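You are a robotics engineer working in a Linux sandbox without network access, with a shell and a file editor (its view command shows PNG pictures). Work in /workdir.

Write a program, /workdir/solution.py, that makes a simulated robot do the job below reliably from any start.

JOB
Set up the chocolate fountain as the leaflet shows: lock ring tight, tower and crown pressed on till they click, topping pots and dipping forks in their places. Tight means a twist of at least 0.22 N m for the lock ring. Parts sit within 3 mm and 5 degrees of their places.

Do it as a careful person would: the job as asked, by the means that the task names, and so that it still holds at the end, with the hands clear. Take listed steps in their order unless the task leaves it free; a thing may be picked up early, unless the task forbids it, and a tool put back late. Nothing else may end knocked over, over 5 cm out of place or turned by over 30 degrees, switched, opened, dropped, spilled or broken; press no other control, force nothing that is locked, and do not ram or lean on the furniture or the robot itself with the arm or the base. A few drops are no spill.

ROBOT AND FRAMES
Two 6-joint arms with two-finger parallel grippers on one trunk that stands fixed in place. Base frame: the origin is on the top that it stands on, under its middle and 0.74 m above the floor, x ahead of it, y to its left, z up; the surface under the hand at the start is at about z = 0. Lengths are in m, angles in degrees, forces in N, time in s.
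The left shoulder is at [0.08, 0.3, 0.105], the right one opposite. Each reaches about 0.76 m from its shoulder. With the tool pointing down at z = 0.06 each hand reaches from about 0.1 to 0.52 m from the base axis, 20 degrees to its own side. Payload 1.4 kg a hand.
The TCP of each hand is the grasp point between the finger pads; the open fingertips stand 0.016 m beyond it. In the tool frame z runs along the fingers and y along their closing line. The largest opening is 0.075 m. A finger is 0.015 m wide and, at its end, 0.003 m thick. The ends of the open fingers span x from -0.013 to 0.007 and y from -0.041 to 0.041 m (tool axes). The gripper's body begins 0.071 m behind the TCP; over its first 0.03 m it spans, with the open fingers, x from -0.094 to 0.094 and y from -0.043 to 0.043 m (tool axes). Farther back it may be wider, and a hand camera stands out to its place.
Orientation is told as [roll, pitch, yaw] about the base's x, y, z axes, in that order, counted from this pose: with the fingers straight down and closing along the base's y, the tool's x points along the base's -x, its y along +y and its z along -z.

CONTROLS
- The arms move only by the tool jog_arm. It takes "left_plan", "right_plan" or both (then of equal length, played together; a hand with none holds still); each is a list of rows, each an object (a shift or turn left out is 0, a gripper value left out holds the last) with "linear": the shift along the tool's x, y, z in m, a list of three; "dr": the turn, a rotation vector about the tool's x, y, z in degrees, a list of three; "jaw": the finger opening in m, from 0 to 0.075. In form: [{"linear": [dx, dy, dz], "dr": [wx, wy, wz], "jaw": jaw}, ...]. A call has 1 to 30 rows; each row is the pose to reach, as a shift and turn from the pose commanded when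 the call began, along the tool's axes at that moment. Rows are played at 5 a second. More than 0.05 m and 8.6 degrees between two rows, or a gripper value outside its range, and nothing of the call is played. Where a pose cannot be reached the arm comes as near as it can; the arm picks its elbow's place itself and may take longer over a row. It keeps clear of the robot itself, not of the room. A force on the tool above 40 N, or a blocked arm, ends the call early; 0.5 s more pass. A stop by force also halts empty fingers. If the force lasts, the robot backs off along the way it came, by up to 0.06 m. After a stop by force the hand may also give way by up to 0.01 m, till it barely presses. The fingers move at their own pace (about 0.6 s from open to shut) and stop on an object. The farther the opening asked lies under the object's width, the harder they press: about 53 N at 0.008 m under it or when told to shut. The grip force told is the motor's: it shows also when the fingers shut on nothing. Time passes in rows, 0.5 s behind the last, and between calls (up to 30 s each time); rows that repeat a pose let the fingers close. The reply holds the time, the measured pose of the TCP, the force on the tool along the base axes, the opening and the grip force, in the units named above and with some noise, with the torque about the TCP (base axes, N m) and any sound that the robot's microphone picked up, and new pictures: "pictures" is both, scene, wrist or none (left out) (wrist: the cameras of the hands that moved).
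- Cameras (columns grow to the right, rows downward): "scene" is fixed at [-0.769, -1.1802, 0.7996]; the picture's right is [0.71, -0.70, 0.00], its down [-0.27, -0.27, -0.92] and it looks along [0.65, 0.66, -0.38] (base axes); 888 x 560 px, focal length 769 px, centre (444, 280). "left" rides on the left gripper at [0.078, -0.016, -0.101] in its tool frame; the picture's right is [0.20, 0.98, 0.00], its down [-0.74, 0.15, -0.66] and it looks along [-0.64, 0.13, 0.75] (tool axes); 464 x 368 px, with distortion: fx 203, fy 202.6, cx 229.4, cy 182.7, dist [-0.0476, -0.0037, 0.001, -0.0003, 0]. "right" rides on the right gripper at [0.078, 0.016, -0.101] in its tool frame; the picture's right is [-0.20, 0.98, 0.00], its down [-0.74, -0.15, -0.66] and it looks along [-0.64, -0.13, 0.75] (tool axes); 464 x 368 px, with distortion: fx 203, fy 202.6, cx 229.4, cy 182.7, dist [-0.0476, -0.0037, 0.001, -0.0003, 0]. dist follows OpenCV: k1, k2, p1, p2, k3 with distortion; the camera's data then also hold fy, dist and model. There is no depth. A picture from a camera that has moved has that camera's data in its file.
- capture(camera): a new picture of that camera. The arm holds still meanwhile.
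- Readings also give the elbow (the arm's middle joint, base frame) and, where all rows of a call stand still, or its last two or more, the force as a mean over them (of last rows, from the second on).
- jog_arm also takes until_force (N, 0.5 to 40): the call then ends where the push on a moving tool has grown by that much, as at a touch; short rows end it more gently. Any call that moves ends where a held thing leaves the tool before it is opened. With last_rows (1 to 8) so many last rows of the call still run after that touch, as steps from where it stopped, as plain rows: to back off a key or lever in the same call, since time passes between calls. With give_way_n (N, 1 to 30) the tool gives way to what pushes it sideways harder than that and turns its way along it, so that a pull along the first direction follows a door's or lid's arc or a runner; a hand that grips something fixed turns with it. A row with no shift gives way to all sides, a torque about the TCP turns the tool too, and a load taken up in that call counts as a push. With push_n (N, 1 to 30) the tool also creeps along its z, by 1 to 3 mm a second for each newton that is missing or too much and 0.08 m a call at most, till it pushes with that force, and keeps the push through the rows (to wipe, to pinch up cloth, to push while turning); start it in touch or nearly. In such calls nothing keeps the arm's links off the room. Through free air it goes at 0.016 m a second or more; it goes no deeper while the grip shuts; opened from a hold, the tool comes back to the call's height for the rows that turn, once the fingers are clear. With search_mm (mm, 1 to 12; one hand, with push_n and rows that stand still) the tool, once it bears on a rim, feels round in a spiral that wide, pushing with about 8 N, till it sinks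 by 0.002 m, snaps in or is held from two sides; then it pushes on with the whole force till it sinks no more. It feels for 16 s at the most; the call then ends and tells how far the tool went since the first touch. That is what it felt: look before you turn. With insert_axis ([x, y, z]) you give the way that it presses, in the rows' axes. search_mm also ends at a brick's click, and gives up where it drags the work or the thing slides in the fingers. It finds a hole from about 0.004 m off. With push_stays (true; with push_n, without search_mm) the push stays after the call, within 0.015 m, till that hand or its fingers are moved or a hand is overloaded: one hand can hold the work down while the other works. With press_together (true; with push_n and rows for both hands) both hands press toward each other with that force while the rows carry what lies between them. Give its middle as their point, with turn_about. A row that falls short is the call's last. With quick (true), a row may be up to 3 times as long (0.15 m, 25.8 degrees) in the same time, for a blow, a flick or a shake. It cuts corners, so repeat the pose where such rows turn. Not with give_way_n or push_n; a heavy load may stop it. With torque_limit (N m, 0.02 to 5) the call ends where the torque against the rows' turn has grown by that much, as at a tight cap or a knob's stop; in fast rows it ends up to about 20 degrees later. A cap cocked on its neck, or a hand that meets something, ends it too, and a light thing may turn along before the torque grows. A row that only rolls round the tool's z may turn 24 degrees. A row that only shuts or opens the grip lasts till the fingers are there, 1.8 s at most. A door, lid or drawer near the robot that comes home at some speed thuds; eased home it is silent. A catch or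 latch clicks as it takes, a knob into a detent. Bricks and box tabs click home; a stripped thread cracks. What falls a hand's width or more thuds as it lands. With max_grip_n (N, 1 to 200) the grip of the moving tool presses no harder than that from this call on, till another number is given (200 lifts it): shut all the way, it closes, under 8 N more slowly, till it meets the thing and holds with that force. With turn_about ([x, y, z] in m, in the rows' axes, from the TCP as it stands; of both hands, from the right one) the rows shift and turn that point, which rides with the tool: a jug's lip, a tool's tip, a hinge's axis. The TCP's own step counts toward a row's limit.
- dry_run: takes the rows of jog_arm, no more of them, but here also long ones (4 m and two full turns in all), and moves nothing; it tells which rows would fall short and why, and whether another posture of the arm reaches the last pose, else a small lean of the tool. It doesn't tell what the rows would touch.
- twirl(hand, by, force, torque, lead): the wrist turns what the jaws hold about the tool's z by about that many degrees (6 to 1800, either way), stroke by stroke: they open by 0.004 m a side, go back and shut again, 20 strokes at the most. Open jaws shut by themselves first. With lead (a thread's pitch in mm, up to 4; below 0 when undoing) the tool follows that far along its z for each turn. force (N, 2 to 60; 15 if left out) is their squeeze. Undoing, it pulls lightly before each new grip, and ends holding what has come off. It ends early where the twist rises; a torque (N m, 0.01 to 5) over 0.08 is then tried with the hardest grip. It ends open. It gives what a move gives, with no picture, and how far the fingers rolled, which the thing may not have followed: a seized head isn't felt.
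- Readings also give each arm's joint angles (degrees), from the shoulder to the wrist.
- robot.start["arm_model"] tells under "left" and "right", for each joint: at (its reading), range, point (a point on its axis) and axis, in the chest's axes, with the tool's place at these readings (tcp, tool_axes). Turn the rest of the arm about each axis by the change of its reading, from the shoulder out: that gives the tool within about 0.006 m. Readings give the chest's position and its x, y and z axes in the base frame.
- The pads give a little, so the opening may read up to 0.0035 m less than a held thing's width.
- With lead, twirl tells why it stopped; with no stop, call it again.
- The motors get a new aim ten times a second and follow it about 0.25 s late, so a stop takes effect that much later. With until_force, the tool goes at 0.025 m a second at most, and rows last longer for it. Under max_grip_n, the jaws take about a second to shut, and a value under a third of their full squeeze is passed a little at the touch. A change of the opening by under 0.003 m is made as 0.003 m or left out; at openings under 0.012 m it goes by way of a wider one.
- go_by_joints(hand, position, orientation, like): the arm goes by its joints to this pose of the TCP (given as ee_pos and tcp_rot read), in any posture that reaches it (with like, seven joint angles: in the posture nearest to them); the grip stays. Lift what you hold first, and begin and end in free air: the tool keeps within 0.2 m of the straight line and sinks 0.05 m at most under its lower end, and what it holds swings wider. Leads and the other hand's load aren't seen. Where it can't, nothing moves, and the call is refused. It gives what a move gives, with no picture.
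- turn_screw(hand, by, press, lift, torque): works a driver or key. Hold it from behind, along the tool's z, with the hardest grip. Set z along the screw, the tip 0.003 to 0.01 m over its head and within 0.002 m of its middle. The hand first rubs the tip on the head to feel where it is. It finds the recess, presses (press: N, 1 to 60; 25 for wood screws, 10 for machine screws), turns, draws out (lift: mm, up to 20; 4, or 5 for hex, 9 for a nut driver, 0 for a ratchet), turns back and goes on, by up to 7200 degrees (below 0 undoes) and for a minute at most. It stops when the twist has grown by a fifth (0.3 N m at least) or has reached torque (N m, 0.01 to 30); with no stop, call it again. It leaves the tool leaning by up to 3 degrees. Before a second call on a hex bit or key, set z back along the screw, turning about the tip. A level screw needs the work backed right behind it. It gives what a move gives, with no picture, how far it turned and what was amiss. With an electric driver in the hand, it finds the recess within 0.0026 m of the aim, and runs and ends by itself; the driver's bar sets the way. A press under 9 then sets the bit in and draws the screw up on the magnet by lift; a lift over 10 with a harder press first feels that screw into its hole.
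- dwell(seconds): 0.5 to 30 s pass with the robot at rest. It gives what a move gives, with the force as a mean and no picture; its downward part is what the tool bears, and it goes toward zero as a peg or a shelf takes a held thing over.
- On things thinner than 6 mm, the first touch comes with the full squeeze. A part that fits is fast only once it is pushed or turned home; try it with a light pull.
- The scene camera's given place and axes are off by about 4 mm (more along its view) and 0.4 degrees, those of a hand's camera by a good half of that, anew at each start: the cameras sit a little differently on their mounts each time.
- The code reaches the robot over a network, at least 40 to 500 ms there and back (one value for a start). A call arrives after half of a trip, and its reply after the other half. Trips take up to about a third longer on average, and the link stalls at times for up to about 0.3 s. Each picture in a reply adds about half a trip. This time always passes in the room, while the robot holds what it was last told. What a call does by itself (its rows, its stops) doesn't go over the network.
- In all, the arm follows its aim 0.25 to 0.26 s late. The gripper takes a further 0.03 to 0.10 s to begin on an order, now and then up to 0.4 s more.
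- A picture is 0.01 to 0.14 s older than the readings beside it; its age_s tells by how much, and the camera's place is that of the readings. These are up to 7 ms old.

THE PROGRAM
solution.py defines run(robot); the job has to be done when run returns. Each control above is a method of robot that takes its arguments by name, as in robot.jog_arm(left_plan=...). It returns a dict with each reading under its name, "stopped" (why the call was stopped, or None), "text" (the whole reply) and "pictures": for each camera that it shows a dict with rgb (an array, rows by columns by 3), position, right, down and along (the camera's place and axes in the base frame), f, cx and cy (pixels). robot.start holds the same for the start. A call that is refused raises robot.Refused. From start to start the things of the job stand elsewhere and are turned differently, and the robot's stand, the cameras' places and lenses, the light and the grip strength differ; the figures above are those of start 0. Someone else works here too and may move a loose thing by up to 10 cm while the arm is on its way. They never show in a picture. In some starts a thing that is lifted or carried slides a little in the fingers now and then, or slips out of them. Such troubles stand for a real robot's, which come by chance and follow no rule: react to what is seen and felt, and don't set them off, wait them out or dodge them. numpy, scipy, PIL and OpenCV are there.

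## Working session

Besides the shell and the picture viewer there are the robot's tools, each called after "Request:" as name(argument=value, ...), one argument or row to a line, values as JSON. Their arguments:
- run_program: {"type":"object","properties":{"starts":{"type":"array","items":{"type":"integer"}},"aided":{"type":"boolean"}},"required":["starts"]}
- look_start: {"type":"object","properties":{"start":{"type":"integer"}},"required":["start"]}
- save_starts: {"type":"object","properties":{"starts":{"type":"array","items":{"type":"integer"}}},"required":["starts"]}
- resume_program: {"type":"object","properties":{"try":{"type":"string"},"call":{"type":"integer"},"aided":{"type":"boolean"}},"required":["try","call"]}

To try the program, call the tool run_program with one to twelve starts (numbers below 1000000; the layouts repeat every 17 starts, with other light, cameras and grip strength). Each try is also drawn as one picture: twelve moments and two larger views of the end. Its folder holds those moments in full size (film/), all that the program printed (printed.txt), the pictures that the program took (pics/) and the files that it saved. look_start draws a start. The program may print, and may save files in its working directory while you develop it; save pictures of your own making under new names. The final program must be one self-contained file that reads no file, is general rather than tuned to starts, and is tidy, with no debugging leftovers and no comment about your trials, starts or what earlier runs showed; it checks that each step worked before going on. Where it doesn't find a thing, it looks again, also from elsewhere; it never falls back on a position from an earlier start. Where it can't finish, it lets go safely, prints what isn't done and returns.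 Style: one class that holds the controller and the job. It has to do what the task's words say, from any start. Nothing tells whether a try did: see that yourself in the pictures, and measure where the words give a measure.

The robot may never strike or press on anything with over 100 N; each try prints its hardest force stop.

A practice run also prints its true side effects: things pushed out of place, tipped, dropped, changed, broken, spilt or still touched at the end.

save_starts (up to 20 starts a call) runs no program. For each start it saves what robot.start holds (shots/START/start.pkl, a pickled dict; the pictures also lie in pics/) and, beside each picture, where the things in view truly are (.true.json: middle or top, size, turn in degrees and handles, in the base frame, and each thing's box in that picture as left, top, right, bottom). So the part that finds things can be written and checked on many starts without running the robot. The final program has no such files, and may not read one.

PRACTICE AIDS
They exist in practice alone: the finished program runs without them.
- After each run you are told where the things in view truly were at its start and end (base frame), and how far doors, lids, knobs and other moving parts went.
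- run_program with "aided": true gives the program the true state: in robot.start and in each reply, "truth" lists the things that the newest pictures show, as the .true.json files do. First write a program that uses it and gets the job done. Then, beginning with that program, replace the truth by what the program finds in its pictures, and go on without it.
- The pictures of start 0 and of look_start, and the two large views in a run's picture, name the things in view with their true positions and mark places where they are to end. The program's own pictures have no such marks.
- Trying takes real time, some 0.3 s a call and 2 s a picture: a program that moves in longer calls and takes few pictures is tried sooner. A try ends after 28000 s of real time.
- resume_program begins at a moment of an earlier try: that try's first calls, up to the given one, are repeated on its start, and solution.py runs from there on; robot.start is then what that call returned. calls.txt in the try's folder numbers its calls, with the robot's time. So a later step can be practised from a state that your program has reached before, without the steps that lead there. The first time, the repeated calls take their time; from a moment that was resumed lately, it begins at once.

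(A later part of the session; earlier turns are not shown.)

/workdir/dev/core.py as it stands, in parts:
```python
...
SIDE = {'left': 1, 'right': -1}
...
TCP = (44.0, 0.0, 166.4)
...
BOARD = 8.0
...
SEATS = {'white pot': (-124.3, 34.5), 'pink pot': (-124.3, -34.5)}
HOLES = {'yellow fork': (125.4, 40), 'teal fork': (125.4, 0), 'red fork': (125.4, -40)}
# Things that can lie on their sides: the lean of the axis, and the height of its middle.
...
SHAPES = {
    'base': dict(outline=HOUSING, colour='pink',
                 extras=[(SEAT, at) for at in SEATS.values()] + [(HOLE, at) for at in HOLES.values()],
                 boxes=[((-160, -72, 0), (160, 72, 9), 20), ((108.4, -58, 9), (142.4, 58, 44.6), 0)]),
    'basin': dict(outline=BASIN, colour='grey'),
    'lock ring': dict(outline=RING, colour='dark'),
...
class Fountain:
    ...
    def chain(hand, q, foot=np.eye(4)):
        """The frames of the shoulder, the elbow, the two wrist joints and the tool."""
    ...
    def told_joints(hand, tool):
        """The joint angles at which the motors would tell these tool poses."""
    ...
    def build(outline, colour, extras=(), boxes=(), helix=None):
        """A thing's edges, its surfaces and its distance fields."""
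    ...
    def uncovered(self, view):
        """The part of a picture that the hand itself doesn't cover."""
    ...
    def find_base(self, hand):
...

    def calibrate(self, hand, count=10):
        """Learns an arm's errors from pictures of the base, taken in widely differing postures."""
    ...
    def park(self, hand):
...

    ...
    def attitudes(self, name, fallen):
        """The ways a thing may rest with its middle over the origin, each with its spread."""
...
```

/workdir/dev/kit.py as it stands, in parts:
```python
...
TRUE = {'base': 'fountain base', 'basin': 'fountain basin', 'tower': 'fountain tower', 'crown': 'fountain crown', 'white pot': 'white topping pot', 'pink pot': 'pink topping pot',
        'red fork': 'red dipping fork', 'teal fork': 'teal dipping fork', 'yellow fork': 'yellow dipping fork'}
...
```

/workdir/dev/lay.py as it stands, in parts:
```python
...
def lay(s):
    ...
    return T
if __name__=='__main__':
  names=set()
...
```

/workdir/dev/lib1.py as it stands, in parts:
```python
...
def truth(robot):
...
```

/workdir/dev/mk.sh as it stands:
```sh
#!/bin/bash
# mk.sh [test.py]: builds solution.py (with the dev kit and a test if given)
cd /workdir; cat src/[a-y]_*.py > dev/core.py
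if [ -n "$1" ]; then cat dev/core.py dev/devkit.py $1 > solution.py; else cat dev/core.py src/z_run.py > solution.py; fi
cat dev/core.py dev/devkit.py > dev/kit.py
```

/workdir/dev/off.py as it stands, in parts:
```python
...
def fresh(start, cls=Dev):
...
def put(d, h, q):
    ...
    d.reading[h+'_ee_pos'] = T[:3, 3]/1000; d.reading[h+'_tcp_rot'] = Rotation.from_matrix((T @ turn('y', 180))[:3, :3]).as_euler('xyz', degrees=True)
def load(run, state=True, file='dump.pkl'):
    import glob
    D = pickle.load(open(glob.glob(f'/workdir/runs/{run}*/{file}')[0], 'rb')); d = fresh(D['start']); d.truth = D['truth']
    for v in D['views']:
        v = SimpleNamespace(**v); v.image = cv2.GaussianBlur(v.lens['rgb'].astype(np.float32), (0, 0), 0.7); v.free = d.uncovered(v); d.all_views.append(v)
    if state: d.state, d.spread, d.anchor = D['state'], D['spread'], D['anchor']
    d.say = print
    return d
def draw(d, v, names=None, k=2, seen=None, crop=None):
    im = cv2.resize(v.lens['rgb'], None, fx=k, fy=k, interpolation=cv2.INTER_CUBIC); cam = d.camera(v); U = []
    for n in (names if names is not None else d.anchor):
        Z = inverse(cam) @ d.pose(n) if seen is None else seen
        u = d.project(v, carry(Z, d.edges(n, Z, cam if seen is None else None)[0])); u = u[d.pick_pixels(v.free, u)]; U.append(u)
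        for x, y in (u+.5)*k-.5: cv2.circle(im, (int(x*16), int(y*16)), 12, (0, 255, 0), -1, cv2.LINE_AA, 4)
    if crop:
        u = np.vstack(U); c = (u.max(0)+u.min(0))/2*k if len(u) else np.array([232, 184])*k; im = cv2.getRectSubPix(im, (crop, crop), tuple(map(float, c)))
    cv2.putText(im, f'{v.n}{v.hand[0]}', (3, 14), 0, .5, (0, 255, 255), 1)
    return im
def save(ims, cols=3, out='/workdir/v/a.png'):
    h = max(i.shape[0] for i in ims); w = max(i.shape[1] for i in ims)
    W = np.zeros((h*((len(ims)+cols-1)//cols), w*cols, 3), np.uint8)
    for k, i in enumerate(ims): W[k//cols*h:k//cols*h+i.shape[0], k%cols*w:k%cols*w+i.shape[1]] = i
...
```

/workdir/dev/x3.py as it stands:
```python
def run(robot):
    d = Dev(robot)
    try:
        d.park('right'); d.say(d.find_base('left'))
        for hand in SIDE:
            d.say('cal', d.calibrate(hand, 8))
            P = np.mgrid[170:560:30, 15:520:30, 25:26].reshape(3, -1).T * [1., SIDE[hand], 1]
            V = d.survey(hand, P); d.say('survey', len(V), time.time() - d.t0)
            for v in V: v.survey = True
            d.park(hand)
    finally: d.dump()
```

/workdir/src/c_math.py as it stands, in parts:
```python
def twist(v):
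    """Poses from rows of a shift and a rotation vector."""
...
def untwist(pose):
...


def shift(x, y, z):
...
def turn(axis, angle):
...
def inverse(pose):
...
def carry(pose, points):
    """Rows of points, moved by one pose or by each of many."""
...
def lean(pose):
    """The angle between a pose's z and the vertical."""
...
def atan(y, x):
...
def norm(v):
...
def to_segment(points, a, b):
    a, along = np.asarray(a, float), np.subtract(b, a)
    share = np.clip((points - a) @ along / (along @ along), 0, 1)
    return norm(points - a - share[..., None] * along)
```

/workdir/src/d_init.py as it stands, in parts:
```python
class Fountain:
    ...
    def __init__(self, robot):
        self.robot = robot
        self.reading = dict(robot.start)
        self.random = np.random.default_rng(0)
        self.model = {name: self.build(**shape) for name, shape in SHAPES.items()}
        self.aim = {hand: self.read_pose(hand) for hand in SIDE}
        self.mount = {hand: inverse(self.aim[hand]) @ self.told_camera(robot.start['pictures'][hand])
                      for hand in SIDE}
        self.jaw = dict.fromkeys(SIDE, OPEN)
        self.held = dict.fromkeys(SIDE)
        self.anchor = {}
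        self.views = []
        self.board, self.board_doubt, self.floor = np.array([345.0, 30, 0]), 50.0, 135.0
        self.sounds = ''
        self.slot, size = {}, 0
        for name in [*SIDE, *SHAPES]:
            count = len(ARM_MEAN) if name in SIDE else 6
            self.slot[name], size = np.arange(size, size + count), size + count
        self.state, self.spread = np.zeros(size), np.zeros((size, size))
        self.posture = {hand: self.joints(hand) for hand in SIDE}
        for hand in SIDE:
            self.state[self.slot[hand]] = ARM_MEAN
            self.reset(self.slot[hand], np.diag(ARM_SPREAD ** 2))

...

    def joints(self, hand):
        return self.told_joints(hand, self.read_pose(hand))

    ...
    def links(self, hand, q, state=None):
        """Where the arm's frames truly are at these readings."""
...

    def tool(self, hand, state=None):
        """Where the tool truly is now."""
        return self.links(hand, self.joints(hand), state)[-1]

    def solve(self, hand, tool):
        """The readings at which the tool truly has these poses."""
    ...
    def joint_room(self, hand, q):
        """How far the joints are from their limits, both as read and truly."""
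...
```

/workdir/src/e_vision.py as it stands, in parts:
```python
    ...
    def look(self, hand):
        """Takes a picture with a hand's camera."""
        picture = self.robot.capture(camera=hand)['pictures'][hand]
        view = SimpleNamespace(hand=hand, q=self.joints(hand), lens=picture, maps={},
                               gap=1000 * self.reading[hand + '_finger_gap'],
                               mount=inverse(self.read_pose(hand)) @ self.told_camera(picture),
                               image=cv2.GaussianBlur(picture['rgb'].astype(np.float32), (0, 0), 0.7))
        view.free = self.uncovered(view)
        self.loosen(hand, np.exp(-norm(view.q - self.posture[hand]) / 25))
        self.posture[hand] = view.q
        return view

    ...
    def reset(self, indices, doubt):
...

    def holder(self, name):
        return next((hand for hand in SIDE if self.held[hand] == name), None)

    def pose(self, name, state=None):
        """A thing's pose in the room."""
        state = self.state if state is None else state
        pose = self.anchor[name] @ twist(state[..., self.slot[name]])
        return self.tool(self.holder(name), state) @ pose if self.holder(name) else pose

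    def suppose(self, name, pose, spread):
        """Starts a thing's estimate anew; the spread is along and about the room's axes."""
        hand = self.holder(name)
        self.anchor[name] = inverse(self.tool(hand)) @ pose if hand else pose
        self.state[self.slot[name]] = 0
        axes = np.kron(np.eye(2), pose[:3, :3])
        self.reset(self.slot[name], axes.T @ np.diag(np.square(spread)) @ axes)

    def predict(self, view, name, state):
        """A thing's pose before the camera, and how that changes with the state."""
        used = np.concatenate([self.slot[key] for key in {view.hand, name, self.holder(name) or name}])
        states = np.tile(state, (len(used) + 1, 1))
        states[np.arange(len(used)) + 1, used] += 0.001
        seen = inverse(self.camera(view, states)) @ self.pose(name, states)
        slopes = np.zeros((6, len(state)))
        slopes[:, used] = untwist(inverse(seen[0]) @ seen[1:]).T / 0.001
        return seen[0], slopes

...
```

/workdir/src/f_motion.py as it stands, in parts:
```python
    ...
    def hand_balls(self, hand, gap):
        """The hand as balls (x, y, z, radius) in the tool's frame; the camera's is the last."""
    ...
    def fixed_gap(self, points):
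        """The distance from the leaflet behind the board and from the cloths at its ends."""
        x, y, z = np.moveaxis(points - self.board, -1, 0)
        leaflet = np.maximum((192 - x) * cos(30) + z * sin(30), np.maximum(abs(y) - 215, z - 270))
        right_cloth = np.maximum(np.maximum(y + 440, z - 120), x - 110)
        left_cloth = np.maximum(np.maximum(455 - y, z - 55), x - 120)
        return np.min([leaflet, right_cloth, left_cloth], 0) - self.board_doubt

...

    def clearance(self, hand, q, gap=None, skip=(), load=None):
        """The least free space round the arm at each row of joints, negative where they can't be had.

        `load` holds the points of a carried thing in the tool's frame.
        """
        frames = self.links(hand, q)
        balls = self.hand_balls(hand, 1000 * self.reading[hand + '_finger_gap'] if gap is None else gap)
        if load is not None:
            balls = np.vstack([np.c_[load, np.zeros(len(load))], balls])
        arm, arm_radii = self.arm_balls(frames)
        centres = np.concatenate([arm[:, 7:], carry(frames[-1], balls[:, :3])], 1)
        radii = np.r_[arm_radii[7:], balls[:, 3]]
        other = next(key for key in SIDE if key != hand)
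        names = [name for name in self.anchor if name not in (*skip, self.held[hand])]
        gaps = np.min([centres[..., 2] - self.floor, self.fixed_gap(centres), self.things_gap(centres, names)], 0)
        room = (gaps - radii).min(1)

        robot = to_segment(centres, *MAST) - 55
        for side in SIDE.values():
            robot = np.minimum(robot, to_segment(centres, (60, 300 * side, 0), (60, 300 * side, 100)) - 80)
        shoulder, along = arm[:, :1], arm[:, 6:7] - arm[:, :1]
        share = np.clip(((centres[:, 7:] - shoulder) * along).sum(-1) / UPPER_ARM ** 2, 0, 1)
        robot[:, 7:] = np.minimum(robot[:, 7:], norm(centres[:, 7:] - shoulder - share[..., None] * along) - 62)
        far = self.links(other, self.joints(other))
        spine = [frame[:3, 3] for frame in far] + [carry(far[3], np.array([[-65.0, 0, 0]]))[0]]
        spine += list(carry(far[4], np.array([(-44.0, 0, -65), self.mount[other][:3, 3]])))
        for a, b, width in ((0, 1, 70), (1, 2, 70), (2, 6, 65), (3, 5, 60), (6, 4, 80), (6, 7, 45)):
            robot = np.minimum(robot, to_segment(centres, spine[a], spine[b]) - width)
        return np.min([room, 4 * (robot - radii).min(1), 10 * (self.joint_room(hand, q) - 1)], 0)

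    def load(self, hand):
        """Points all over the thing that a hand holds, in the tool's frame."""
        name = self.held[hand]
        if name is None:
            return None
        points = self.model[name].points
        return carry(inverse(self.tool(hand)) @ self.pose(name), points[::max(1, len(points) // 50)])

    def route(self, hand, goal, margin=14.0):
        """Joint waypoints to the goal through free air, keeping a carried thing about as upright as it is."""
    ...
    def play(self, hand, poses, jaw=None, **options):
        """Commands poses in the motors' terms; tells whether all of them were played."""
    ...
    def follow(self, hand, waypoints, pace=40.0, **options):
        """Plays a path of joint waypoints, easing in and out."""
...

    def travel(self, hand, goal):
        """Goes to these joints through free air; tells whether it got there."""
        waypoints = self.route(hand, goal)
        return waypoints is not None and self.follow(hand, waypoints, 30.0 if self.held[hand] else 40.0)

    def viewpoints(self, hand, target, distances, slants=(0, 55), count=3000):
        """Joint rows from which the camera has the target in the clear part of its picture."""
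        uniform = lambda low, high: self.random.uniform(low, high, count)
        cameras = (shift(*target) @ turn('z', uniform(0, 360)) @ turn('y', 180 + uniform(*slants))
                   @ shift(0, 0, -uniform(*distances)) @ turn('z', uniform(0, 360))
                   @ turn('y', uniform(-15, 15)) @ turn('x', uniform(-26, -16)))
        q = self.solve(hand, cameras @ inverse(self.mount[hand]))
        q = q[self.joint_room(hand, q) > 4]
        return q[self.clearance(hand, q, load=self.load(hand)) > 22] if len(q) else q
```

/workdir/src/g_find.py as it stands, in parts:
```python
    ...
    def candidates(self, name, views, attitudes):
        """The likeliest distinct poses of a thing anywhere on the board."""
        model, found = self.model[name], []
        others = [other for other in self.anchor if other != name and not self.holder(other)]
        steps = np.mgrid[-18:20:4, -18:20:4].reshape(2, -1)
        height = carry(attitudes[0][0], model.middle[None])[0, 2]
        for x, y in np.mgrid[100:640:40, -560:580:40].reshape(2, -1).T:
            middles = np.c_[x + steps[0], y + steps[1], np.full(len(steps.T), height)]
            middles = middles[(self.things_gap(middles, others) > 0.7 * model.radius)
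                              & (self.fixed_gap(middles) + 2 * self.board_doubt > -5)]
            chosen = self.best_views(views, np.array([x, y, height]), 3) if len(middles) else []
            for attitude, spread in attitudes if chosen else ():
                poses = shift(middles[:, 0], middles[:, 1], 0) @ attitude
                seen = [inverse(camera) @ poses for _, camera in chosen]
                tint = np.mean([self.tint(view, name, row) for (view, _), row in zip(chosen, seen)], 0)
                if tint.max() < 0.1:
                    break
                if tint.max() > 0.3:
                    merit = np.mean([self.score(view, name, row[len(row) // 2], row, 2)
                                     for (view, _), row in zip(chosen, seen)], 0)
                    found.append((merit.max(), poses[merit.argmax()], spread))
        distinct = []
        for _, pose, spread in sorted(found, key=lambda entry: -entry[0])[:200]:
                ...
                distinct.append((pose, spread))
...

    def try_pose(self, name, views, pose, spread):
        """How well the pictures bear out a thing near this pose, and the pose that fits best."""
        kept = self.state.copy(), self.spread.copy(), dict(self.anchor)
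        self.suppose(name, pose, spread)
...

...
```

```bash
cd /workdir && python - <<'E'
import re
def sub(path, a, b, n=1):
    s = open(path).read(); assert a in s, (path, a); open(path, 'w').write(s.replace(a, b) if n == 0 else s.replace(a, b, n))
# bearers: things ride on a hand or on the base
sub('src/d_init.py', "        self.held = dict.fromkeys(SIDE)\n        self.anchor = {}\n",
    "        self.lag = {hand: np.zeros(6) for hand in SIDE}\n        self.anchor, self.bearer = {}, {}\n")
sub('src/e_vision.py', '''    def holder(self, name):
        return next((hand for hand in SIDE if self.held[hand] == name), None)

    def pose(self, name, state=None):
        """A thing's pose in the room."""
        state = self.state if state is None else state
        pose = self.anchor[name] @ twist(state[..., self.slot[name]])
        return self.tool(self.holder(name), state) @ pose if self.holder(name) else pose

    def suppose(self, name, pose, spread):
        """Starts a thing's estimate anew; the spread is along and about the room's axes."""
        hand = self.holder(name)
        self.anchor[name] = inverse(self.tool(hand)) @ pose if hand else pose
        self.state[self.slot[name]] = 0
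        axes = np.kron(np.eye(2), pose[:3, :3])
        self.reset(self.slot[name], axes.T @ np.diag(np.square(spread)) @ axes)
''', '''    def held(self, hand):
        return next((name for name in self.anchor if self.bearer[name] == hand), None)

    def pose(self, name, state=None):
        """The pose in the room of a thing or a tool."""
        state = self.state if state is None else state
        if name in SIDE:
            return self.links(name, self.joints(name), state)[-1]
        pose = self.anchor[name] @ twist(state[..., self.slot[name]])
        return self.pose(self.bearer[name], state) @ pose if self.bearer[name] else pose

    def middle(self, name):
        return carry(self.pose(name), self.model[name].middle[None])[0]

    def suppose(self, name, pose, spread, bearer=None, frame=None):
        """Starts a thing's estimate anew, on the board, on the base or in a hand.

        The spread is along and about the axes of `frame`, or else the room's axes through the thing's middle.
        """
        self.anchor[name] = inverse(self.pose(bearer)) @ pose if bearer else pose
        self.bearer[name] = bearer
        self.state[self.slot[name]] = 0
        frame = shift(*carry(pose, self.model[name].middle[None])[0]) if frame is None else frame
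        slopes = untwist(inverse(pose) @ frame @ twist(0.001 * np.diag(spread)) @ inverse(frame) @ pose) / 0.001
        self.reset(self.slot[name], slopes.T @ slopes)

    def unsettle(self, name, spread):
        """Widens the doubt about a thing that may have shifted, along and about its own axes."""
        self.spread[self.slot[name], self.slot[name]] += np.square(spread)
''')
sub('src/e_vision.py', "{view.hand, name, self.holder(name) or name}", "{view.hand, name, self.bearer[name] or name}")
sub('src/d_init.py', '''    def tool(self, hand, state=None):
        """Where the tool truly is now."""
        return self.links(hand, self.joints(hand), state)[-1]

''', '')
for f in ('src/f_motion.py',):
    s = open(f).read().replace('self.held[hand]', 'self.held(hand)').replace('self.tool(hand)', 'self.pose(hand)'); open(f, 'w').write(s)
sub('src/g_find.py', "not self.holder(other)", "self.bearer[other] not in SIDE")
sub('src/g_find.py', "self.spread.copy(), dict(self.anchor)", "self.spread.copy(), dict(self.anchor)")
sub('src/f_motion.py', '''        return np.min([leaflet, right_cloth, left_cloth], 0) - self.board_doubt''',
'''        holder = np.maximum(np.maximum(abs(x - 137) - 20, abs(y + 360) - 60), z - 38)
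        return np.min([leaflet, right_cloth, left_cloth, holder], 0) - self.board_doubt''')
sub('src/f_motion.py', "from the leaflet behind the board and from the cloths at its ends.", "from the leaflet behind the board, the cloths at its ends and the forks' holder.")
sub('src/f_motion.py', '''    def clearance(self, hand, q, gap=None, skip=(), load=None):
        """The least free space round the arm at each row of joints, negative where they can't be had.

        `load` holds the points of a carried thing in the tool's frame.
        """
        frames = self.links(hand, q)
        balls = self.hand_balls(hand, 1000 * self.reading[hand + '_finger_gap'] if gap is None else gap)
''', '''    def clearance(self, hand, q, opening=None, load=None):
        """The least free space round the arm at each row of joints, negative where they can't be had.

        `load` holds the points of a carried thing in the tool's frame. With the `opening` of
        a grip, the fingers' ends are meant to come close to things.
        """
        frames = self.links(hand, q)
        balls = self.hand_balls(hand, opening or self.opening(hand))
''')
sub('src/f_motion.py', "if name not in (*skip, self.held(hand))]", "if name != self.held(hand)]")
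sub('src/f_motion.py', "        room = (gaps - radii).min(1)\n", "        gaps = gaps - radii\n        if opening:\n            gaps[:, -len(balls):][:, balls[:, 2] > -15] = 3 * gaps[:, -len(balls):][:, balls[:, 2] > -15] + 12\n        room = gaps.min(1)\n")
sub('src/d_init.py', "    def joints(self, hand):", "    def opening(self, hand):\n        return 1000 * self.reading[hand + '_finger_gap']\n\n    def joints(self, hand):")
sub('src/e_vision.py', "gap=1000 * self.reading[hand + '_finger_gap'],", "gap=self.opening(hand),")
E
cat >> src/c_math.py <<'E'

def pinch(height, tilt, depth=10):
    """A tool's pose in a round thing's frame: its axis passes the fingers `depth` beyond the TCP.

    A positive tilt lowers the camera's side.
    """
    return shift(0, 0, height) @ turn('y', 180 - tilt) @ shift(0, 0, -depth)


def grips(width, opening, poses):
    return [SimpleNamespace(width=width, opening=opening, pose=pose, cost=cost) for pose, cost in poses]


# The ways to take each thing, with what speaks against each.
GRIPS = {
    'basin': grips(6, 32, [(shift(0, 76.5 * side, 24) @ turn('x', -15 * side) @ pinch(0, tilt, 4), tilt / 10)
                           for side in (-1, 1) for tilt in (0, 15, 30)]),
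    'lock ring': grips(46.8, 68, [(pinch(8.5, 0), 0), (pinch(10, 15), 4)]),
    'auger': grips(12.8, 36, [(pinch(116, tilt), abs(tilt - 30) / 10) for tilt in (20, 30, 40, 50)])
    + grips(12.8, 36, [(pinch(114, tilt, 9), 4) for tilt in (-40, -25, 60, 70, 80)]),
    'tower': grips(31, 56, [(pinch(104, tilt), tilt / 20) for tilt in (35, 45)])
    + grips(36, 60, [(pinch(80, tilt, 4), abs(tilt - 30) / 10) for tilt in (-60, -45, 55, 65, 75, 85)]),
    'large tier': grips(47.2, 68, [(pinch(27, tilt), abs(tilt - 40) / 10) for tilt in (35, 40, 45, 50)]),
    'medium tier': grips(42.2, 64, [(pinch(25, tilt), abs(tilt - 30) / 10) for tilt in (20, 30, 40)]),
    'small tier': grips(37.4, 60, [(pinch(23, tilt), abs(tilt - 30) / 10) for tilt in (20, 30, 40)]),
    'crown': grips(49.4, 70, [(pinch(18, tilt, 6), abs(tilt - 25) / 10) for tilt in (15, 25, 35)]),
    **dict.fromkeys(SEATS, grips(47, 66, [(pinch(23, tilt, 8), abs(tilt) / 15) for tilt in (-15, 0, 15, 30, 40)])),
    **dict.fromkeys(HOLES, grips(12, 30, [(pinch(88, tilt, 6), abs(tilt) / 15) for tilt in (-20, 0, 15, 30, 45, 60)])
                    + grips(12, 30, [(pinch(82, tilt, 12), 6) for tilt in (-60, 65, 80)])),
}
# In the leaflet's order: each thing's place on the base, and the heights above it at which
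# it comes over or into something.
PLACES = {
    'basin': ((0, 0, 69.2), (34, 18)),
    'lock ring': ((0, 0, 72.4), (31, 15)),
    'auger': ((0, 0, 87), (16,)),
    'tower': ((0, 0, 85.2), (126, 108, 9)),
    'large tier': ((0, 0, 103.2), (108, 30)),
    'medium tier': ((0, 0, 135.2), (76, 30)),
    'small tier': ((0, 0, 167.2), (44, 25)),
    'crown': ((0, 0, 195.2), (16, 10)),
    **{name: ((*at, 9), (7,)) for name, at in SEATS.items()},
    **{name: ((*at, 5), (40,)) for name, at in HOLES.items()},
}

E
cat > src/h_plan.py <<'E'

    # ---- Choosing grips ----

    def place(self, name):
        """The pose that a thing has when it's mounted."""
        return self.pose('base') @ shift(*PLACES[name][0])

    def rate(self, hand, tools, opening, rise):
        """How comfortably the hand can come down from `rise` above to each of these tool poses."""
        q = self.solve(hand, shift(0, 0, np.linspace(0, rise, 4))[:, None] @ tools)
        room = self.joint_room(hand, q).min(0)
        rating = np.minimum(4 * (room - 3), 20)
        able = rating > 0
        if able.any():
            free = self.clearance(hand, q[:, able].reshape(-1, 6), opening).reshape(4, -1).min(0)
            rating[able] = np.minimum(rating[able], free)
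        return np.where(rating > 3, rating - abs(q[0, :, 4] - 90) / 25 - abs(q[0, :, 5]) / 50, -np.inf)

    def best_spin(self, hand, name, pose, grip, opening, rise):
        """The best way round to hold a thing that is at this pose: its rating and the thing's pose."""
        kept = self.state.copy(), self.spread.copy(), dict(self.anchor), dict(self.bearer)
        self.suppose(name, pose, np.zeros(6))
        poses = pose @ turn('z', np.arange(0, 360, 5.0))
        rating = self.rate(hand, poses @ grip, opening, rise)
        if lean(pose) > 45:
            rating[abs((poses @ grip)[:, 2, 1]) > 0.1] = -np.inf
        self.state, self.spread, self.anchor, self.bearer = kept
        return rating.max(), poses[rating.argmax()]

    def choose(self, name, source, target, rise, hands=SIDE):
        """The best hand and grip to take a thing from one pose to another, or None."""
        choices = []
        for hand in hands:
            for grip in GRIPS[name]:
                taking, spun = self.best_spin(hand, name, source, grip.pose, grip.opening, 45)
                if taking > -np.inf:
                    giving, _ = self.best_spin(hand, name, target, grip.pose, grip.opening, rise)
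                    choices.append(SimpleNamespace(hand=hand, grip=grip, spin=inverse(source) @ spun,
                                                   merit=min(taking, giving) + (taking + giving) / 10 - grip.cost))
        return max((choice for choice in choices if choice.merit > -np.inf), key=lambda c: c.merit, default=None)
E
dev/mk.sh dev/x3.py; cat > dev/t12.py <<'E'
from off import *
from lay import lay
import sys
def world(s):
    d=fresh(s); T=lay(s); d.floor=8; d.board_doubt=3
    for h in SIDE: put(d,h,np.array([-15, -35, 85, 70, 90, 0.0]))
    a=np.array(T['auger']['centre'])*1000; d.board=a*[1,1,0]+[-65,135,0]
    for n in SHAPES:
        t=T.get(TRUE.get(n,n))
        if t is None:
            k={'red fork':-42,'yellow fork':0,'teal fork':42}[n]; t=dict(centre=(d.board+[137,-360+k,66])/1000,yaw=0,tilt=0)
        c=np.array(t['centre'])*1000
        if n=='base': P=shift(c[0],c[1],8)@turn('z',t['yaw'])
        elif n=='tower' and t['tilt']: P=shift(*c)@turn('z',t['yaw']+HEAD)@turn('y',94.8)@shift(0,0,-60)
        else: P=shift(*c)@turn('y',t['tilt'])@shift(*-d.model[n].middle)
        d.suppose(n,P,np.zeros(6))
    return d
HEAD=0
if __name__=='__main__':
  for s in range(17):
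    d=world(s); out=[]; t0=time.time()
    for n in PLACES:
        c=d.choose(n,d.pose(n),d.place(n),PLACES[n][1][0]+8)
        out.append(f"{n[:3]}:"+(f"{c.hand[0]}{c.merit:.0f}@{atan(c.grip.pose[0,2],-c.grip.pose[2,2]):.0f}" if c else 'NONE'))
        d.suppose(n,d.place(n),np.zeros(6),'base')
    print(s,*out,f'{time.time()-t0:.0f}s',flush=True)
E
cd dev && python t12.py
```

```text
0 bas:l21@0 loc:l20@0 aug:r24@30 tow:r15@85 lar:r14@50 med:r16@40 sma:r23@30 cro:l24@25 whi:l14@40 pin:l16@40 yel:r18@65 tea:r17@65 red:r16@65 3s
1 bas:l21@0 loc:l21@0 aug:r24@30 tow:r9@85 lar:r14@50 med:r13@40 sma:r23@40 cro:l24@25 whi:l17@0 pin:l5@15 yel:r16@65 tea:r16@65 red:r15@65 3s
2 bas:l20@0 loc:l21@0 aug:r24@30 tow:NONE lar:r14@50 med:r15@40 sma:r23@30 cro:l24@25 whi:l18@-15 pin:l15@-15 yel:r18@65 tea:r18@65 red:r16@65 3s
3 bas:l20@0 loc:l19@15 aug:r24@30 tow:l14@85 lar:r14@50 med:r16@40 sma:r23@30 cro:l24@25 whi:l21@0 pin:NONE yel:r15@30 tea:r6@30 red:r7@60 2s
4 bas:l21@0 loc:l20@0 aug:r24@30 tow:NONE lar:r14@50 med:r16@40 sma:r23@30 cro:l24@25 whi:l18@-15 pin:l16@40 yel:r18@65 tea:r18@65 red:r16@65 2s
5 bas:l21@0 loc:l15@15 aug:r24@30 tow:r14@85 lar:r14@50 med:r16@40 sma:r23@30 cro:l23@25 whi:l18@-15 pin:l15@40 yel:r18@65 tea:r18@65 red:r16@65 2s
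6 bas:l21@0 loc:l22@0 aug:r24@30 tow:r4@85 lar:r14@50 med:r11@40 sma:r23@30 cro:l24@25 whi:l18@-15 pin:l10@40 yel:r18@65 tea:r18@65 red:r15@65 2s
7 bas:l21@0 loc:l21@0 aug:r24@30 tow:l-3@-60 lar:r14@50 med:r14@40 sma:r23@30 cro:l24@25 whi:l18@-15 pin:l20@0 yel:r18@65 tea:r18@65 red:r16@65 2s
8 bas:l21@0 loc:l20@0 aug:r24@30 tow:r20@45 lar:r14@50 med:r16@40 sma:r23@30 cro:NONE whi:l14@40 pin:l16@40 yel:r18@65 tea:r18@65 red:r16@65 3s
9 bas:l21@0 loc:l19@15 aug:r24@30 tow:l-3@-60 lar:r14@50 med:r16@40 sma:r24@30 cro:r3@25 whi:l15@40 pin:l15@40 yel:r17@65 tea:r16@65 red:r14@65 2s
10 bas:l21@0 loc:l18@0 aug:r24@30 tow:r-3@-60 lar:l14@50 med:r16@40 sma:r23@30 cro:l23@35 whi:l20@0 pin:l16@-15 yel:r15@30 tea:r15@65 red:r16@65 2s
11 bas:l21@0 loc:l21@0 aug:r24@30 tow:r14@85 lar:r14@50 med:r16@40 sma:r23@30 cro:l23@25 whi:l14@40 pin:l16@-15 yel:r18@65 tea:r18@65 red:r16@65 2s
12 bas:l21@0 loc:r20@0 aug:r24@30 tow:r-7@-60 lar:r14@50 med:r16@40 sma:r24@30 cro:l23@35 whi:l17@-15 pin:l15@40 yel:r17@65 tea:r16@65 red:r14@65 3s
13 bas:l21@0 loc:l20@0 aug:r24@30 tow:NONE lar:r14@50 med:r16@40 sma:r23@30 cro:l24@25 whi:l21@0 pin:l13@0 yel:r15@30 tea:r10@45 red:r13@30 2s
14 bas:l20@0 loc:l22@0 aug:r24@30 tow:l15@85 lar:r14@50 med:r16@40 sma:r23@30 cro:l24@25 whi:l14@40 pin:l13@40 yel:r17@65 tea:r17@65 red:r16@65 2s
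15 bas:l20@0 loc:r16@15 aug:r24@30 tow:NONE lar:r14@50 med:NONE sma:r24@30 cro:l23@35 whi:l13@40 pin:l14@40 yel:r14@30 tea:r15@30 red:r16@65 2s
16 bas:l21@0 loc:l20@15 aug:r24@30 tow:r-3@-60 lar:r14@50 med:r16@40 sma:r23@30 cro:l24@25 whi:l19@0 pin:NONE yel:r15@30 tea:r13@30 red:r13@30 2s
```

```bash
cd /workdir && python - <<'E'
def sub(path, a, b):
    s = open(path).read(); assert a in s, (path, a); open(path, 'w').write(s.replace(a, b, 1))
sub('src/f_motion.py', "            gaps[:, -len(balls):][:, balls[:, 2] > -15] = 3 * gaps[:, -len(balls):][:, balls[:, 2] > -15] + 12\n",
 "            tips, fingers = balls[:, 2] >= 0, balls[:, 2] > -62\n            gaps[:, -len(balls):] = gaps[:, -len(balls):] * (1 + fingers + tips) + 12 * tips\n")
E
dev/mk.sh dev/x3.py; cd dev; cat > t13.py <<'E'
from t12 import *
d=world(8)
for n in list(PLACES)[:7]: d.suppose(n,d.place(n),np.zeros(6),'base')
n='crown'
for h in SIDE:
  g=GRIPS[n][1]; T=d.pose(n)@turn('z',np.arange(0,360,20.))@g.pose
  for z in (0,45):
    q=d.solve(h,shift(0,0,z)@T); print(h,z,'room',d.joint_room(h,q).round(),'\nclear',d.clearance(h,q,70).round())
print(q.round())
E
python t13.py; python t12.py
```

```text
left 0 room [ 43.  33.  19.   5.  -9. -28. -46. -61. -44. -27.  -8.   6.  21.  34.  44.  50.  52.  50.] 
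clear [ -10.   -3.   -1.   -5. -104. -289. -466. -624. -453. -281.  -93.  -19.  -21.   -7.   -6.   -4.  -10.  -21.]
left 45 room [ 34.  23.   9.  -7. -27. -32. -46. -61. -44. -32. -27.  -5.  10.  24.  34.  41.  43.  40.] 
clear [ -15.   18.    7.  -77. -280. -330. -466. -624. -453. -327. -276.  -64.    6.    4.   -1.   10.  -15.  -21.]
right 0 room [ 43.  50.  52.  50.  44.  34.  20.   6.  -9. -27. -44. -61. -46. -28. -10.   5.  19.  32.] 
clear [ -21.   -3.   -1.   -5.  -10.  -23.  -16.  -21.  -97. -280. -452. -622. -468. -291. -111.   -1.  -12.  -10.]
right 45 room [ 33.  40.  43.  41.  34.  24.  10.  -6. -26. -32. -44. -61. -46. -32. -27.  -7.   9.  23.] 
clear [ -21.   -8.    7.   -1.    7.    4.    8.  -68. -274. -326. -452. -622. -468. -330. -280.  -84.   16.  -12.]
[[  44.   31.   74.   55.  107.   41.]
 [  43.   29.   79.   48.   99.   21.]
 [  41.   28.   81.   45.   90.    1.]
 [  39.   28.   79.   47.   81.  -19.]
 [  38.   31.   75.   54.   73.  -39.]
 [  37.   36.   67.   64.   68.  -60.]
 [  37.   42.   56.   78.   65.  -82.]
 [  37.   51.   40.   94.   65. -104.]
 [  37.   65.   14.  114.   69. -125.]
 [  38.   66.   14.  120.   75. -144.]
 [  40.   67.   14.  123.   82. -162.]
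 [  41.   67.   14.  124.   90. -179.]
 [  42.   67.   14.  123.   97.  164.]
 [  43.   66.   14.  120.  105.  146.]
 [  44.   65.   14.  115.  111.  127.]
 [  45.   52.   39.   95.  114.  106.]
 [  45.   43.   55.   79.  115.   85.]
 [  45.   36.   66.   65.  113.   62.]]
0 bas:l23@0 loc:l22@0 aug:r24@30 tow:r17@85 lar:r14@50 med:r17@40 sma:r24@30 cro:l24@25 whi:l19@30 pin:l20@30 yel:r23@15 tea:r22@15 red:r22@15 3s
1 bas:l23@0 loc:l21@0 aug:r24@30 tow:r16@85 lar:r14@50 med:r17@40 sma:r23@40 cro:l24@25 whi:l22@0 pin:l8@30 yel:r22@30 tea:r22@30 red:r21@30 2s
2 bas:l23@0 loc:l21@0 aug:r24@30 tow:NONE lar:r14@50 med:r17@40 sma:r24@30 cro:l24@25 whi:l21@-15 pin:l20@-15 yel:r23@15 tea:r22@15 red:r22@15 2s
3 bas:l23@0 loc:l20@15 aug:r24@30 tow:l16@85 lar:r14@50 med:r17@40 sma:r24@30 cro:l24@25 whi:l23@0 pin:NONE yel:r22@30 tea:r15@45 red:r16@60 3s
4 bas:l23@0 loc:l21@0 aug:r24@30 tow:NONE lar:r14@50 med:r17@40 sma:r24@30 cro:l24@25 whi:l21@-15 pin:l20@40 yel:r23@15 tea:r22@15 red:r22@15 2s
5 bas:l23@0 loc:l19@15 aug:r24@30 tow:r17@75 lar:r14@50 med:r17@40 sma:r24@30 cro:l23@25 whi:l21@0 pin:l20@30 yel:r23@15 tea:r22@30 red:r22@15 2s
6 bas:l23@0 loc:l23@0 aug:r24@30 tow:r4@85 lar:r14@50 med:r17@40 sma:r23@30 cro:l24@25 whi:l21@-15 pin:l17@40 yel:r23@15 tea:r22@15 red:r23@15 2s
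7 bas:l23@0 loc:l22@0 aug:r24@30 tow:l6@-60 lar:r14@50 med:r17@40 sma:r24@30 cro:l24@25 whi:l20@-15 pin:l22@0 yel:r23@15 tea:r23@15 red:r23@15 2s
8 bas:l23@0 loc:l21@0 aug:r24@30 tow:r22@45 lar:r14@50 med:r17@40 sma:r24@30 cro:NONE whi:l20@-15 pin:l20@30 yel:r23@15 tea:r22@15 red:r22@15 2s
9 bas:l23@0 loc:l20@15 aug:r24@30 tow:l7@-60 lar:r14@50 med:r18@40 sma:r24@30 cro:r5@25 whi:l19@40 pin:l21@30 yel:r23@15 tea:r22@15 red:r22@15 2s
10 bas:l23@0 loc:l20@15 aug:r24@30 tow:r7@-60 lar:l14@50 med:r17@40 sma:r24@30 cro:l23@35 whi:l22@0 pin:l20@-15 yel:r21@30 tea:r22@30 red:r22@30 2s
11 bas:l23@0 loc:l22@0 aug:r24@30 tow:r16@85 lar:r14@50 med:r17@40 sma:r24@30 cro:l23@25 whi:l19@30 pin:l20@30 yel:r23@15 tea:r22@15 red:r22@15 2s
12 bas:l23@0 loc:r22@0 aug:r24@30 tow:r-7@-60 lar:r14@50 med:r18@40 sma:r24@30 cro:l23@35 whi:l21@0 pin:l21@30 yel:r23@15 tea:r22@15 red:r22@15 3s
13 bas:l23@0 loc:l22@0 aug:r24@30 tow:NONE lar:r14@50 med:r17@40 sma:r24@30 cro:l24@25 whi:l23@0 pin:l14@0 yel:r22@30 tea:r20@30 red:r20@30 3s
14 bas:l23@0 loc:l23@0 aug:r24@30 tow:l16@85 lar:r14@50 med:r17@40 sma:r24@30 cro:l24@25 whi:l18@40 pin:l20@30 yel:r23@15 tea:r23@15 red:r22@15 2s
15 bas:l23@0 loc:r20@0 aug:r24@30 tow:NONE lar:r14@50 med:NONE sma:r24@30 cro:l23@35 whi:l20@40 pin:l19@30 yel:r22@15 tea:r22@15 red:r22@30 2s
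16 bas:l23@0 loc:l20@15 aug:r24@30 tow:r7@-60 lar:r14@50 med:r17@40 sma:r24@30 cro:l24@25 whi:l22@0 pin:NONE yel:r22@30 tea:r21@30 red:r21@30 2s
```

```bash
cd /workdir && python - <<'E'
def sub(path, a, b):
    s = open(path).read(); assert a in s, (path, a); open(path, 'w').write(s.replace(a, b, 1))
sub('src/c_math.py', '''def pinch(''', '''def up(height, pose):
    return shift(0, 0, height) @ pose


def respin(pose, like):
    """A pose turned about its own z to come nearest to another."""
    between = inverse(pose) @ like
    return pose @ turn('z', atan(between[1, 0] - between[0, 1], between[0, 0] + between[1, 1]))


def pinch(''')
sub('src/c_math.py', "    return norm(points - a - share[..., None] * along)\n\n", "    return norm(points - a - share[..., None] * along)\n\n")
sub('src/h_plan.py', "shift(0, 0, np.linspace(0, rise, 4))[:, None] @ tools", "up(np.linspace(0, rise, 4)[:, None], tools)")
sub('src/f_motion.py', '''    def travel(self, hand, goal):
        """Goes to these joints through free air; tells whether it got there."""
        waypoints = self.route(hand, goal)
        return waypoints is not None and self.follow(hand, waypoints, 30.0 if self.held(hand) else 40.0)
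''', '''    def travel(self, hand, goal):
        """Goes to these joints through free air; tells whether it got there."""
        waypoints = self.route(hand, goal)
        self.lag[hand] = np.zeros(6)
        return waypoints is not None and self.follow(hand, waypoints, 30.0 if self.held(hand) else 40.0)

    def aimed(self, hand):
        """The true pose that the tool is being drawn to."""
        return self.links(hand, self.told_joints(hand, self.aim[hand]) - self.lag[hand])[-1]

    def trace(self, hand, tools, **options):
        """Takes the tool through true poses, one a row."""
        return self.play(hand, self.chain(hand, self.solve(hand, np.array(tools)) + self.lag[hand])[-1], **options)

    def glide(self, hand, tool, pace=12.0, **options):
        """Takes the tool straight to a true pose."""
        start = self.aimed(hand)
        step = untwist(inverse(start) @ tool)
        shares = np.linspace(0, 1, 2 + int(max(norm(step[:3]) / pace, norm(step[3:]) / 4)))[1:, None]
        return self.trace(hand, start @ twist(shares * step), **options)

    def settle(self, hand, tool, within=0.8):
        """Glides in free air and makes up for the joints' lag; tells whether the tool got near."""
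        for _ in range(4):
            self.glide(hand, tool)
            miss = norm(self.pose(hand)[:3, 3] - tool[:3, 3])
            lag = np.clip(self.told_joints(hand, self.aim[hand]) - self.joints(hand), -2, 2)
            self.lag[hand] += 0.8 * (lag - self.lag[hand])
            if miss < within:
                break
        return miss < 3

    def grip(self, hand, opening, **options):
        """Moves the fingers alone."""
        self.play(hand, [self.aim[hand]] * 3, opening, **options)
''')
E
cat > src/i_handle.py <<'E'

    # ---- Taking and placing ----

    def watch(self, hand, name):
        """Takes a picture and measures the fountain and one thing in it; tells whether that thing showed."""
        view = self.look(hand)
        if self.bearer[name] in SIDE:
            self.unsettle(name, (0.3, 0.3, 0.3, 0.5, 0.5, 0.5))
        shows = self.observe(view, name)
        for other in [other for other in self.anchor if other != name and 'base' in (other, self.bearer[other])]:
            self.observe(view, other)
        return shows

    def take(self, name, choice):
        """Picks a thing up; tells whether it is in the hand."""
        hand, grip = choice.hand, choice.grip
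        planned = self.pose(name) @ choice.spin
        tool = lambda: respin(self.pose(name), planned) @ grip.pose
        self.jaw[hand] = grip.opening
        if not self.travel(hand, self.solve(hand, up(45, tool()))):
            return False
        self.unsettle(name, (3, 3, 0.5, 0.5, 0.5, 0.5))
        for height in (22, 0):
            if not self.watch(hand, name):
                return False
            self.settle(hand, up(height + 4, tool()), 1.2)
        self.glide(hand, tool())
        pose = self.pose(name)
        self.grip(hand, 0)
        self.say('gap', self.opening(hand), grip.width, self.reading[hand + '_gripper_force'], self.reading[hand + '_force'], untwist(inverse(tool()) @ self.pose(hand)))
        self.suppose(name, pose, (1.5, 1.5, 1.5, 2, 4, 2), hand, self.pose(hand))
        self.settle(hand, up(45, self.pose(hand)), 2)
        return self.watch(hand, name)

    def bring(self, name, goal):
        """The tool's pose that has the held thing at a goal, spun as it is now."""
        now = self.pose(name)
        return respin(goal, now) @ inverse(now) @ self.pose(self.bearer[name])

    def miss(self, name, goal):
        """How far a thing is beside and above a goal, and how much it leans."""
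        between = inverse(goal) @ self.pose(name)
        return norm(between[:2, 3]), between[2, 3], lean(between)

    def align(self, name, goal):
        """Brings the held thing to where goal() says, by sight."""
        hand = self.bearer[name]
        for _ in range(3):
            self.settle(hand, self.bring(name, goal()), 0.6)
            if not self.watch(hand, name):
                return False
            beside, above, tilt = self.miss(name, goal())
            self.say('align', beside, above, tilt, self.rel(name))
            if beside < 0.8 and abs(above) < 1.5 and tilt < 1:
                break
        return True

    def hover(self, name, goal, rise, opening):
        """Carries the held thing to above a goal."""
        hand = self.bearer[name]
        grip = inverse(self.pose(name)) @ self.pose(hand)
        rating, spun = self.best_spin(hand, name, goal, grip, opening, rise)
        return rating > -np.inf and self.travel(hand, self.solve(hand, up(rise, spun @ grip)))

    def release(self, name, opening, rise, bearer):
        hand = self.bearer[name]
        pose = self.pose(name)
        self.glide(hand, self.pose(hand))
        self.grip(hand, opening)
        self.suppose(name, pose, (2, 2, 3, 2, 2, 2), bearer)
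        self.glide(hand, up(rise, self.pose(hand)))
        return self.watch(hand, name)
E
cat > dev/devkit.py <<'E'


import pickle, time
np.set_printoptions(precision=1, suppress=True, linewidth=200, legacy='1.25')
TRUE = {'base': 'fountain base', 'basin': 'fountain basin', 'tower': 'fountain tower', 'crown': 'fountain crown', 'white pot': 'white topping pot', 'pink pot': 'pink topping pot',
        'red fork': 'red dipping fork', 'teal fork': 'teal dipping fork', 'yellow fork': 'yellow dipping fork'}
class Spy:
    def __init__(s, robot, dev): s.r, s.dev, s.start, s.Refused = robot, dev, robot.start, getattr(robot, 'Refused', None)
    def __getattr__(s, k):
        def call(**a):
            d = s.dev; r = getattr(s.r, k)(**a); d.calls += 1; d.note_truth(r); d.last = r
            if k == 'capture': d.now = {t['name']: t for t in r.get('truth') or []}
            odd = {x: r[x] for x in r if not x.startswith(('left_', 'right_', 'chest')) and x not in ('stopped', 'text', 'time_s', 'pictures', 'truth')}
            if odd or r.get('stopped'): d.say('!!', k, r.get('stopped'), odd)
            return r
        return call
class Dev(Fountain):
    quiet = False
    def __init__(s, robot):
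        s.log = open('dev.txt', 'w'); s.all_views = []; s.truth = {}; s.t0 = time.time(); s.calls = 0; s.count = 0; s.now = {}
        super().__init__(Spy(robot, s)); s.note_truth(robot.start)
    def say(s, *a): print(f'[{s.calls}]', *[round(float(x), 1) if isinstance(x, (float, np.floating)) else x for x in a], file=s.log, flush=True)
    def note_truth(s, r):
        for t in r.get('truth') or []: s.truth[t['name']] = t
    def true(s, name): return s.truth.get(TRUE.get(name, name))
    def look(s, hand):
        v = super().look(hand); v.n = s.calls; v.truth = s.now; s.all_views.append(v)
        v.before = s.memory(); return v
    def memory(s): return dict(state=s.state.copy(), spread=s.spread.copy(), anchor=dict(s.anchor), bearer=dict(s.bearer), reading={k: x for k, x in s.reading.items() if k.startswith(('left', 'right'))})
    def observe(s, view, name, *a, **k):
        s.fit = None; ok = super().observe(view, name, *a, **k); f = s.fit
        if not s.quiet and f is not None: s.say(f"  {view.hand[0]} {name}: {'ok' if ok else 'NO'} {f.share:.2f} n{f.count} s{f.surprise:.0f}", s.rel(name))
        return ok
    def locate(s, view, name): s.fit = super().locate(view, name); return s.fit
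    def rel(s, name):
        """estimate and truth, both relative to the base"""
        t, b = s.true(name), s.true('base'); e = s.middle(name) - s.pose('base')[:3, 3] * [1, 1, 0]
        if not (t and b): return f'{e} lean {lean(s.pose(name)):.1f}'
        tr = 1000 * (np.array(t['centre']) - np.array(b['centre']) * [1, 1, 0])
        return f"{e} lean {lean(s.pose(name)):.1f} true {tr.round().astype(int)} {t['tilt']}" + ('' if TRUE.get(name, name) in s.now else ' (old)')
    def thin(s, views): return [dict(vars(v), maps={}, image=None, free=None) for v in views]
    def fat(s, v):
        v = SimpleNamespace(**v); v.image = cv2.GaussianBlur(v.lens['rgb'].astype(np.float32), (0, 0), 0.7); v.free = s.uncovered(v); return v
    def dump(s, path='dump.pkl'):
        pickle.dump(dict(s.memory(), views=s.thin(s.all_views), start=s.first if hasattr(s, 'first') else dict(s.robot.start), truth=s.truth, board=s.board), open(path, 'wb'))
    def check(s, tag):
        D = {k: x for k, x in vars(s).items() if k not in ('log', 'robot', 'model', 'all_views', 'views', 'last')}
        D['first'] = s.first if hasattr(s, 'first') else dict(s.robot.start); D['views'] = s.thin(s.views)
        pickle.dump(D, open(f'ck_{s.calls}.pkl', 'wb')); s.say('CHECKPOINT', tag, f'{time.time() - s.t0:.0f}s')
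    @classmethod
    def resume(cls, robot, path):
        s = cls.__new__(cls); vars(s).update(pickle.load(open(path, 'rb'))); s.log = open('dev.txt', 'w'); s.robot = Spy(robot, s); s.t0 = time.time()
        s.model = {name: s.build(**shape) for name, shape in SHAPES.items()}; s.all_views = []; s.views = [s.fat(v) for v in s.views]
        return s
    def aided_start(s):
        s.quiet = True; s.park('right'); s.find_base('left')
        for hand in SIDE:
            s.say('cal', s.calibrate(hand, 8)); s.park(hand)
        s.quiet = False
        off = (s.pose('base')[:3, 3] - 1000 * np.array(s.true('base')['centre'])) * [1, 1, 0]
        for n in PLACES:
            t = s.true(n); c = 1000 * np.array(t['centre']) + off
            if t['tilt'] > 45: s.suppose(n, shift(*c) @ turn('z', t['yaw']) @ turn('y', 94.8) @ shift(0, 0, -60), (4, 4, 1.5, 2, 2, 5))
            else: s.suppose(n, shift(*(c - s.model[n].middle)), s.attitudes(n, False)[0][1])
        s.board = s.pose('auger')[:3, 3] * [1, 1, 0] + [-65, 135, 0]; s.board_doubt = 4; s.floor = BOARD
E
python - <<'E'
s=open('/workdir/dev/off.py').read()
a=s.index('def load('); b=s.index('def draw(')
s=s[:a]+'''def load(run, state=True, file='dump.pkl'):
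    import glob
    D = pickle.load(open(glob.glob(f'/workdir/runs/{run}*/{file}')[0], 'rb')); d = fresh(D['start']); d.truth = D['truth']
    d.all_views = [d.fat(v) for v in D['views']]
    if state:
        d.state, d.spread, d.anchor = D['state'], D['spread'], D['anchor']; d.bearer = D.get('bearer', dict.fromkeys(d.anchor))
        d.reading.update(D.get('reading', {}))
        if 'board' in D: d.board = D['board']; d.board_doubt = 4; d.floor = 8
    d.say = print
    return d
def at(d, n):
    """the program's memory just before it used picture n"""
    v = next(v for v in d.all_views if v.n == n); m = v.before
    d.state, d.spread, d.anchor, d.bearer = m['state'].copy(), m['spread'].copy(), dict(m['anchor']), dict(m['bearer']); d.reading.update(m['reading']); d.now = v.truth; d.truth.update(v.truth)
    return v
def after(d, n):
    """picture n, with the memory after it was used"""
    v = at(d, n); later = [w for w in d.all_views if w.n > n]; q = d.quiet; d.quiet = True
    for name in sorted(d.anchor, key=lambda k: d.bearer[k] not in SIDE): d.observe(v, name)
    d.quiet = q; return v
'''+s[b:]
open('/workdir/dev/off.py','w').write(s)
E
cat > dev/x5.py <<'E'
def run(robot):
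    d = Dev(robot)
    try:
        d.aided_start(); d.check('start')
        n = 'basin'; gates = PLACES[n][1]
        c = d.choose(n, d.pose(n), d.place(n), gates[0] + 8); h = c.hand
        d.say('take', d.take(n, c)); d.check('taken')
        d.say('hover', d.hover(n, d.place(n), gates[0] + 15, c.grip.opening))
        for g in gates: d.say(d.align(n, lambda: up(g + 5, d.place(n))))
        d.glide(h, d.bring(n, up(-3, d.place(n))), 5); d.say('down', d.miss(n, d.place(n)), d.reading[h + '_force'])
        d.watch(h, n)
        d.say('rel', d.release(n, c.grip.opening, 45, 'base'), d.miss(n, d.place(n))); d.check('basin')
        n = 'lock ring'; gates = PLACES[n][1]
        c = d.choose(n, d.pose(n), d.place(n), gates[0] + 8); h = c.hand
        d.say('take', d.take(n, c)); d.check('taken')
        d.say('hover', d.hover(n, d.place(n), gates[0] + 15, c.grip.opening))
        for g in gates: d.say(d.align(n, lambda: up(g + 5, d.place(n))))
        d.check('above')
        d.glide(h, d.bring(n, up(2, d.place(n))), 5); d.say('down', d.miss(n, d.place(n)), d.reading[h + '_force'])
        d.watch(h, n); d.check('on')
    finally: d.dump()
E
dev/mk.sh dev/x5.py; python -c "import solution"
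```

```text
(no output)
```

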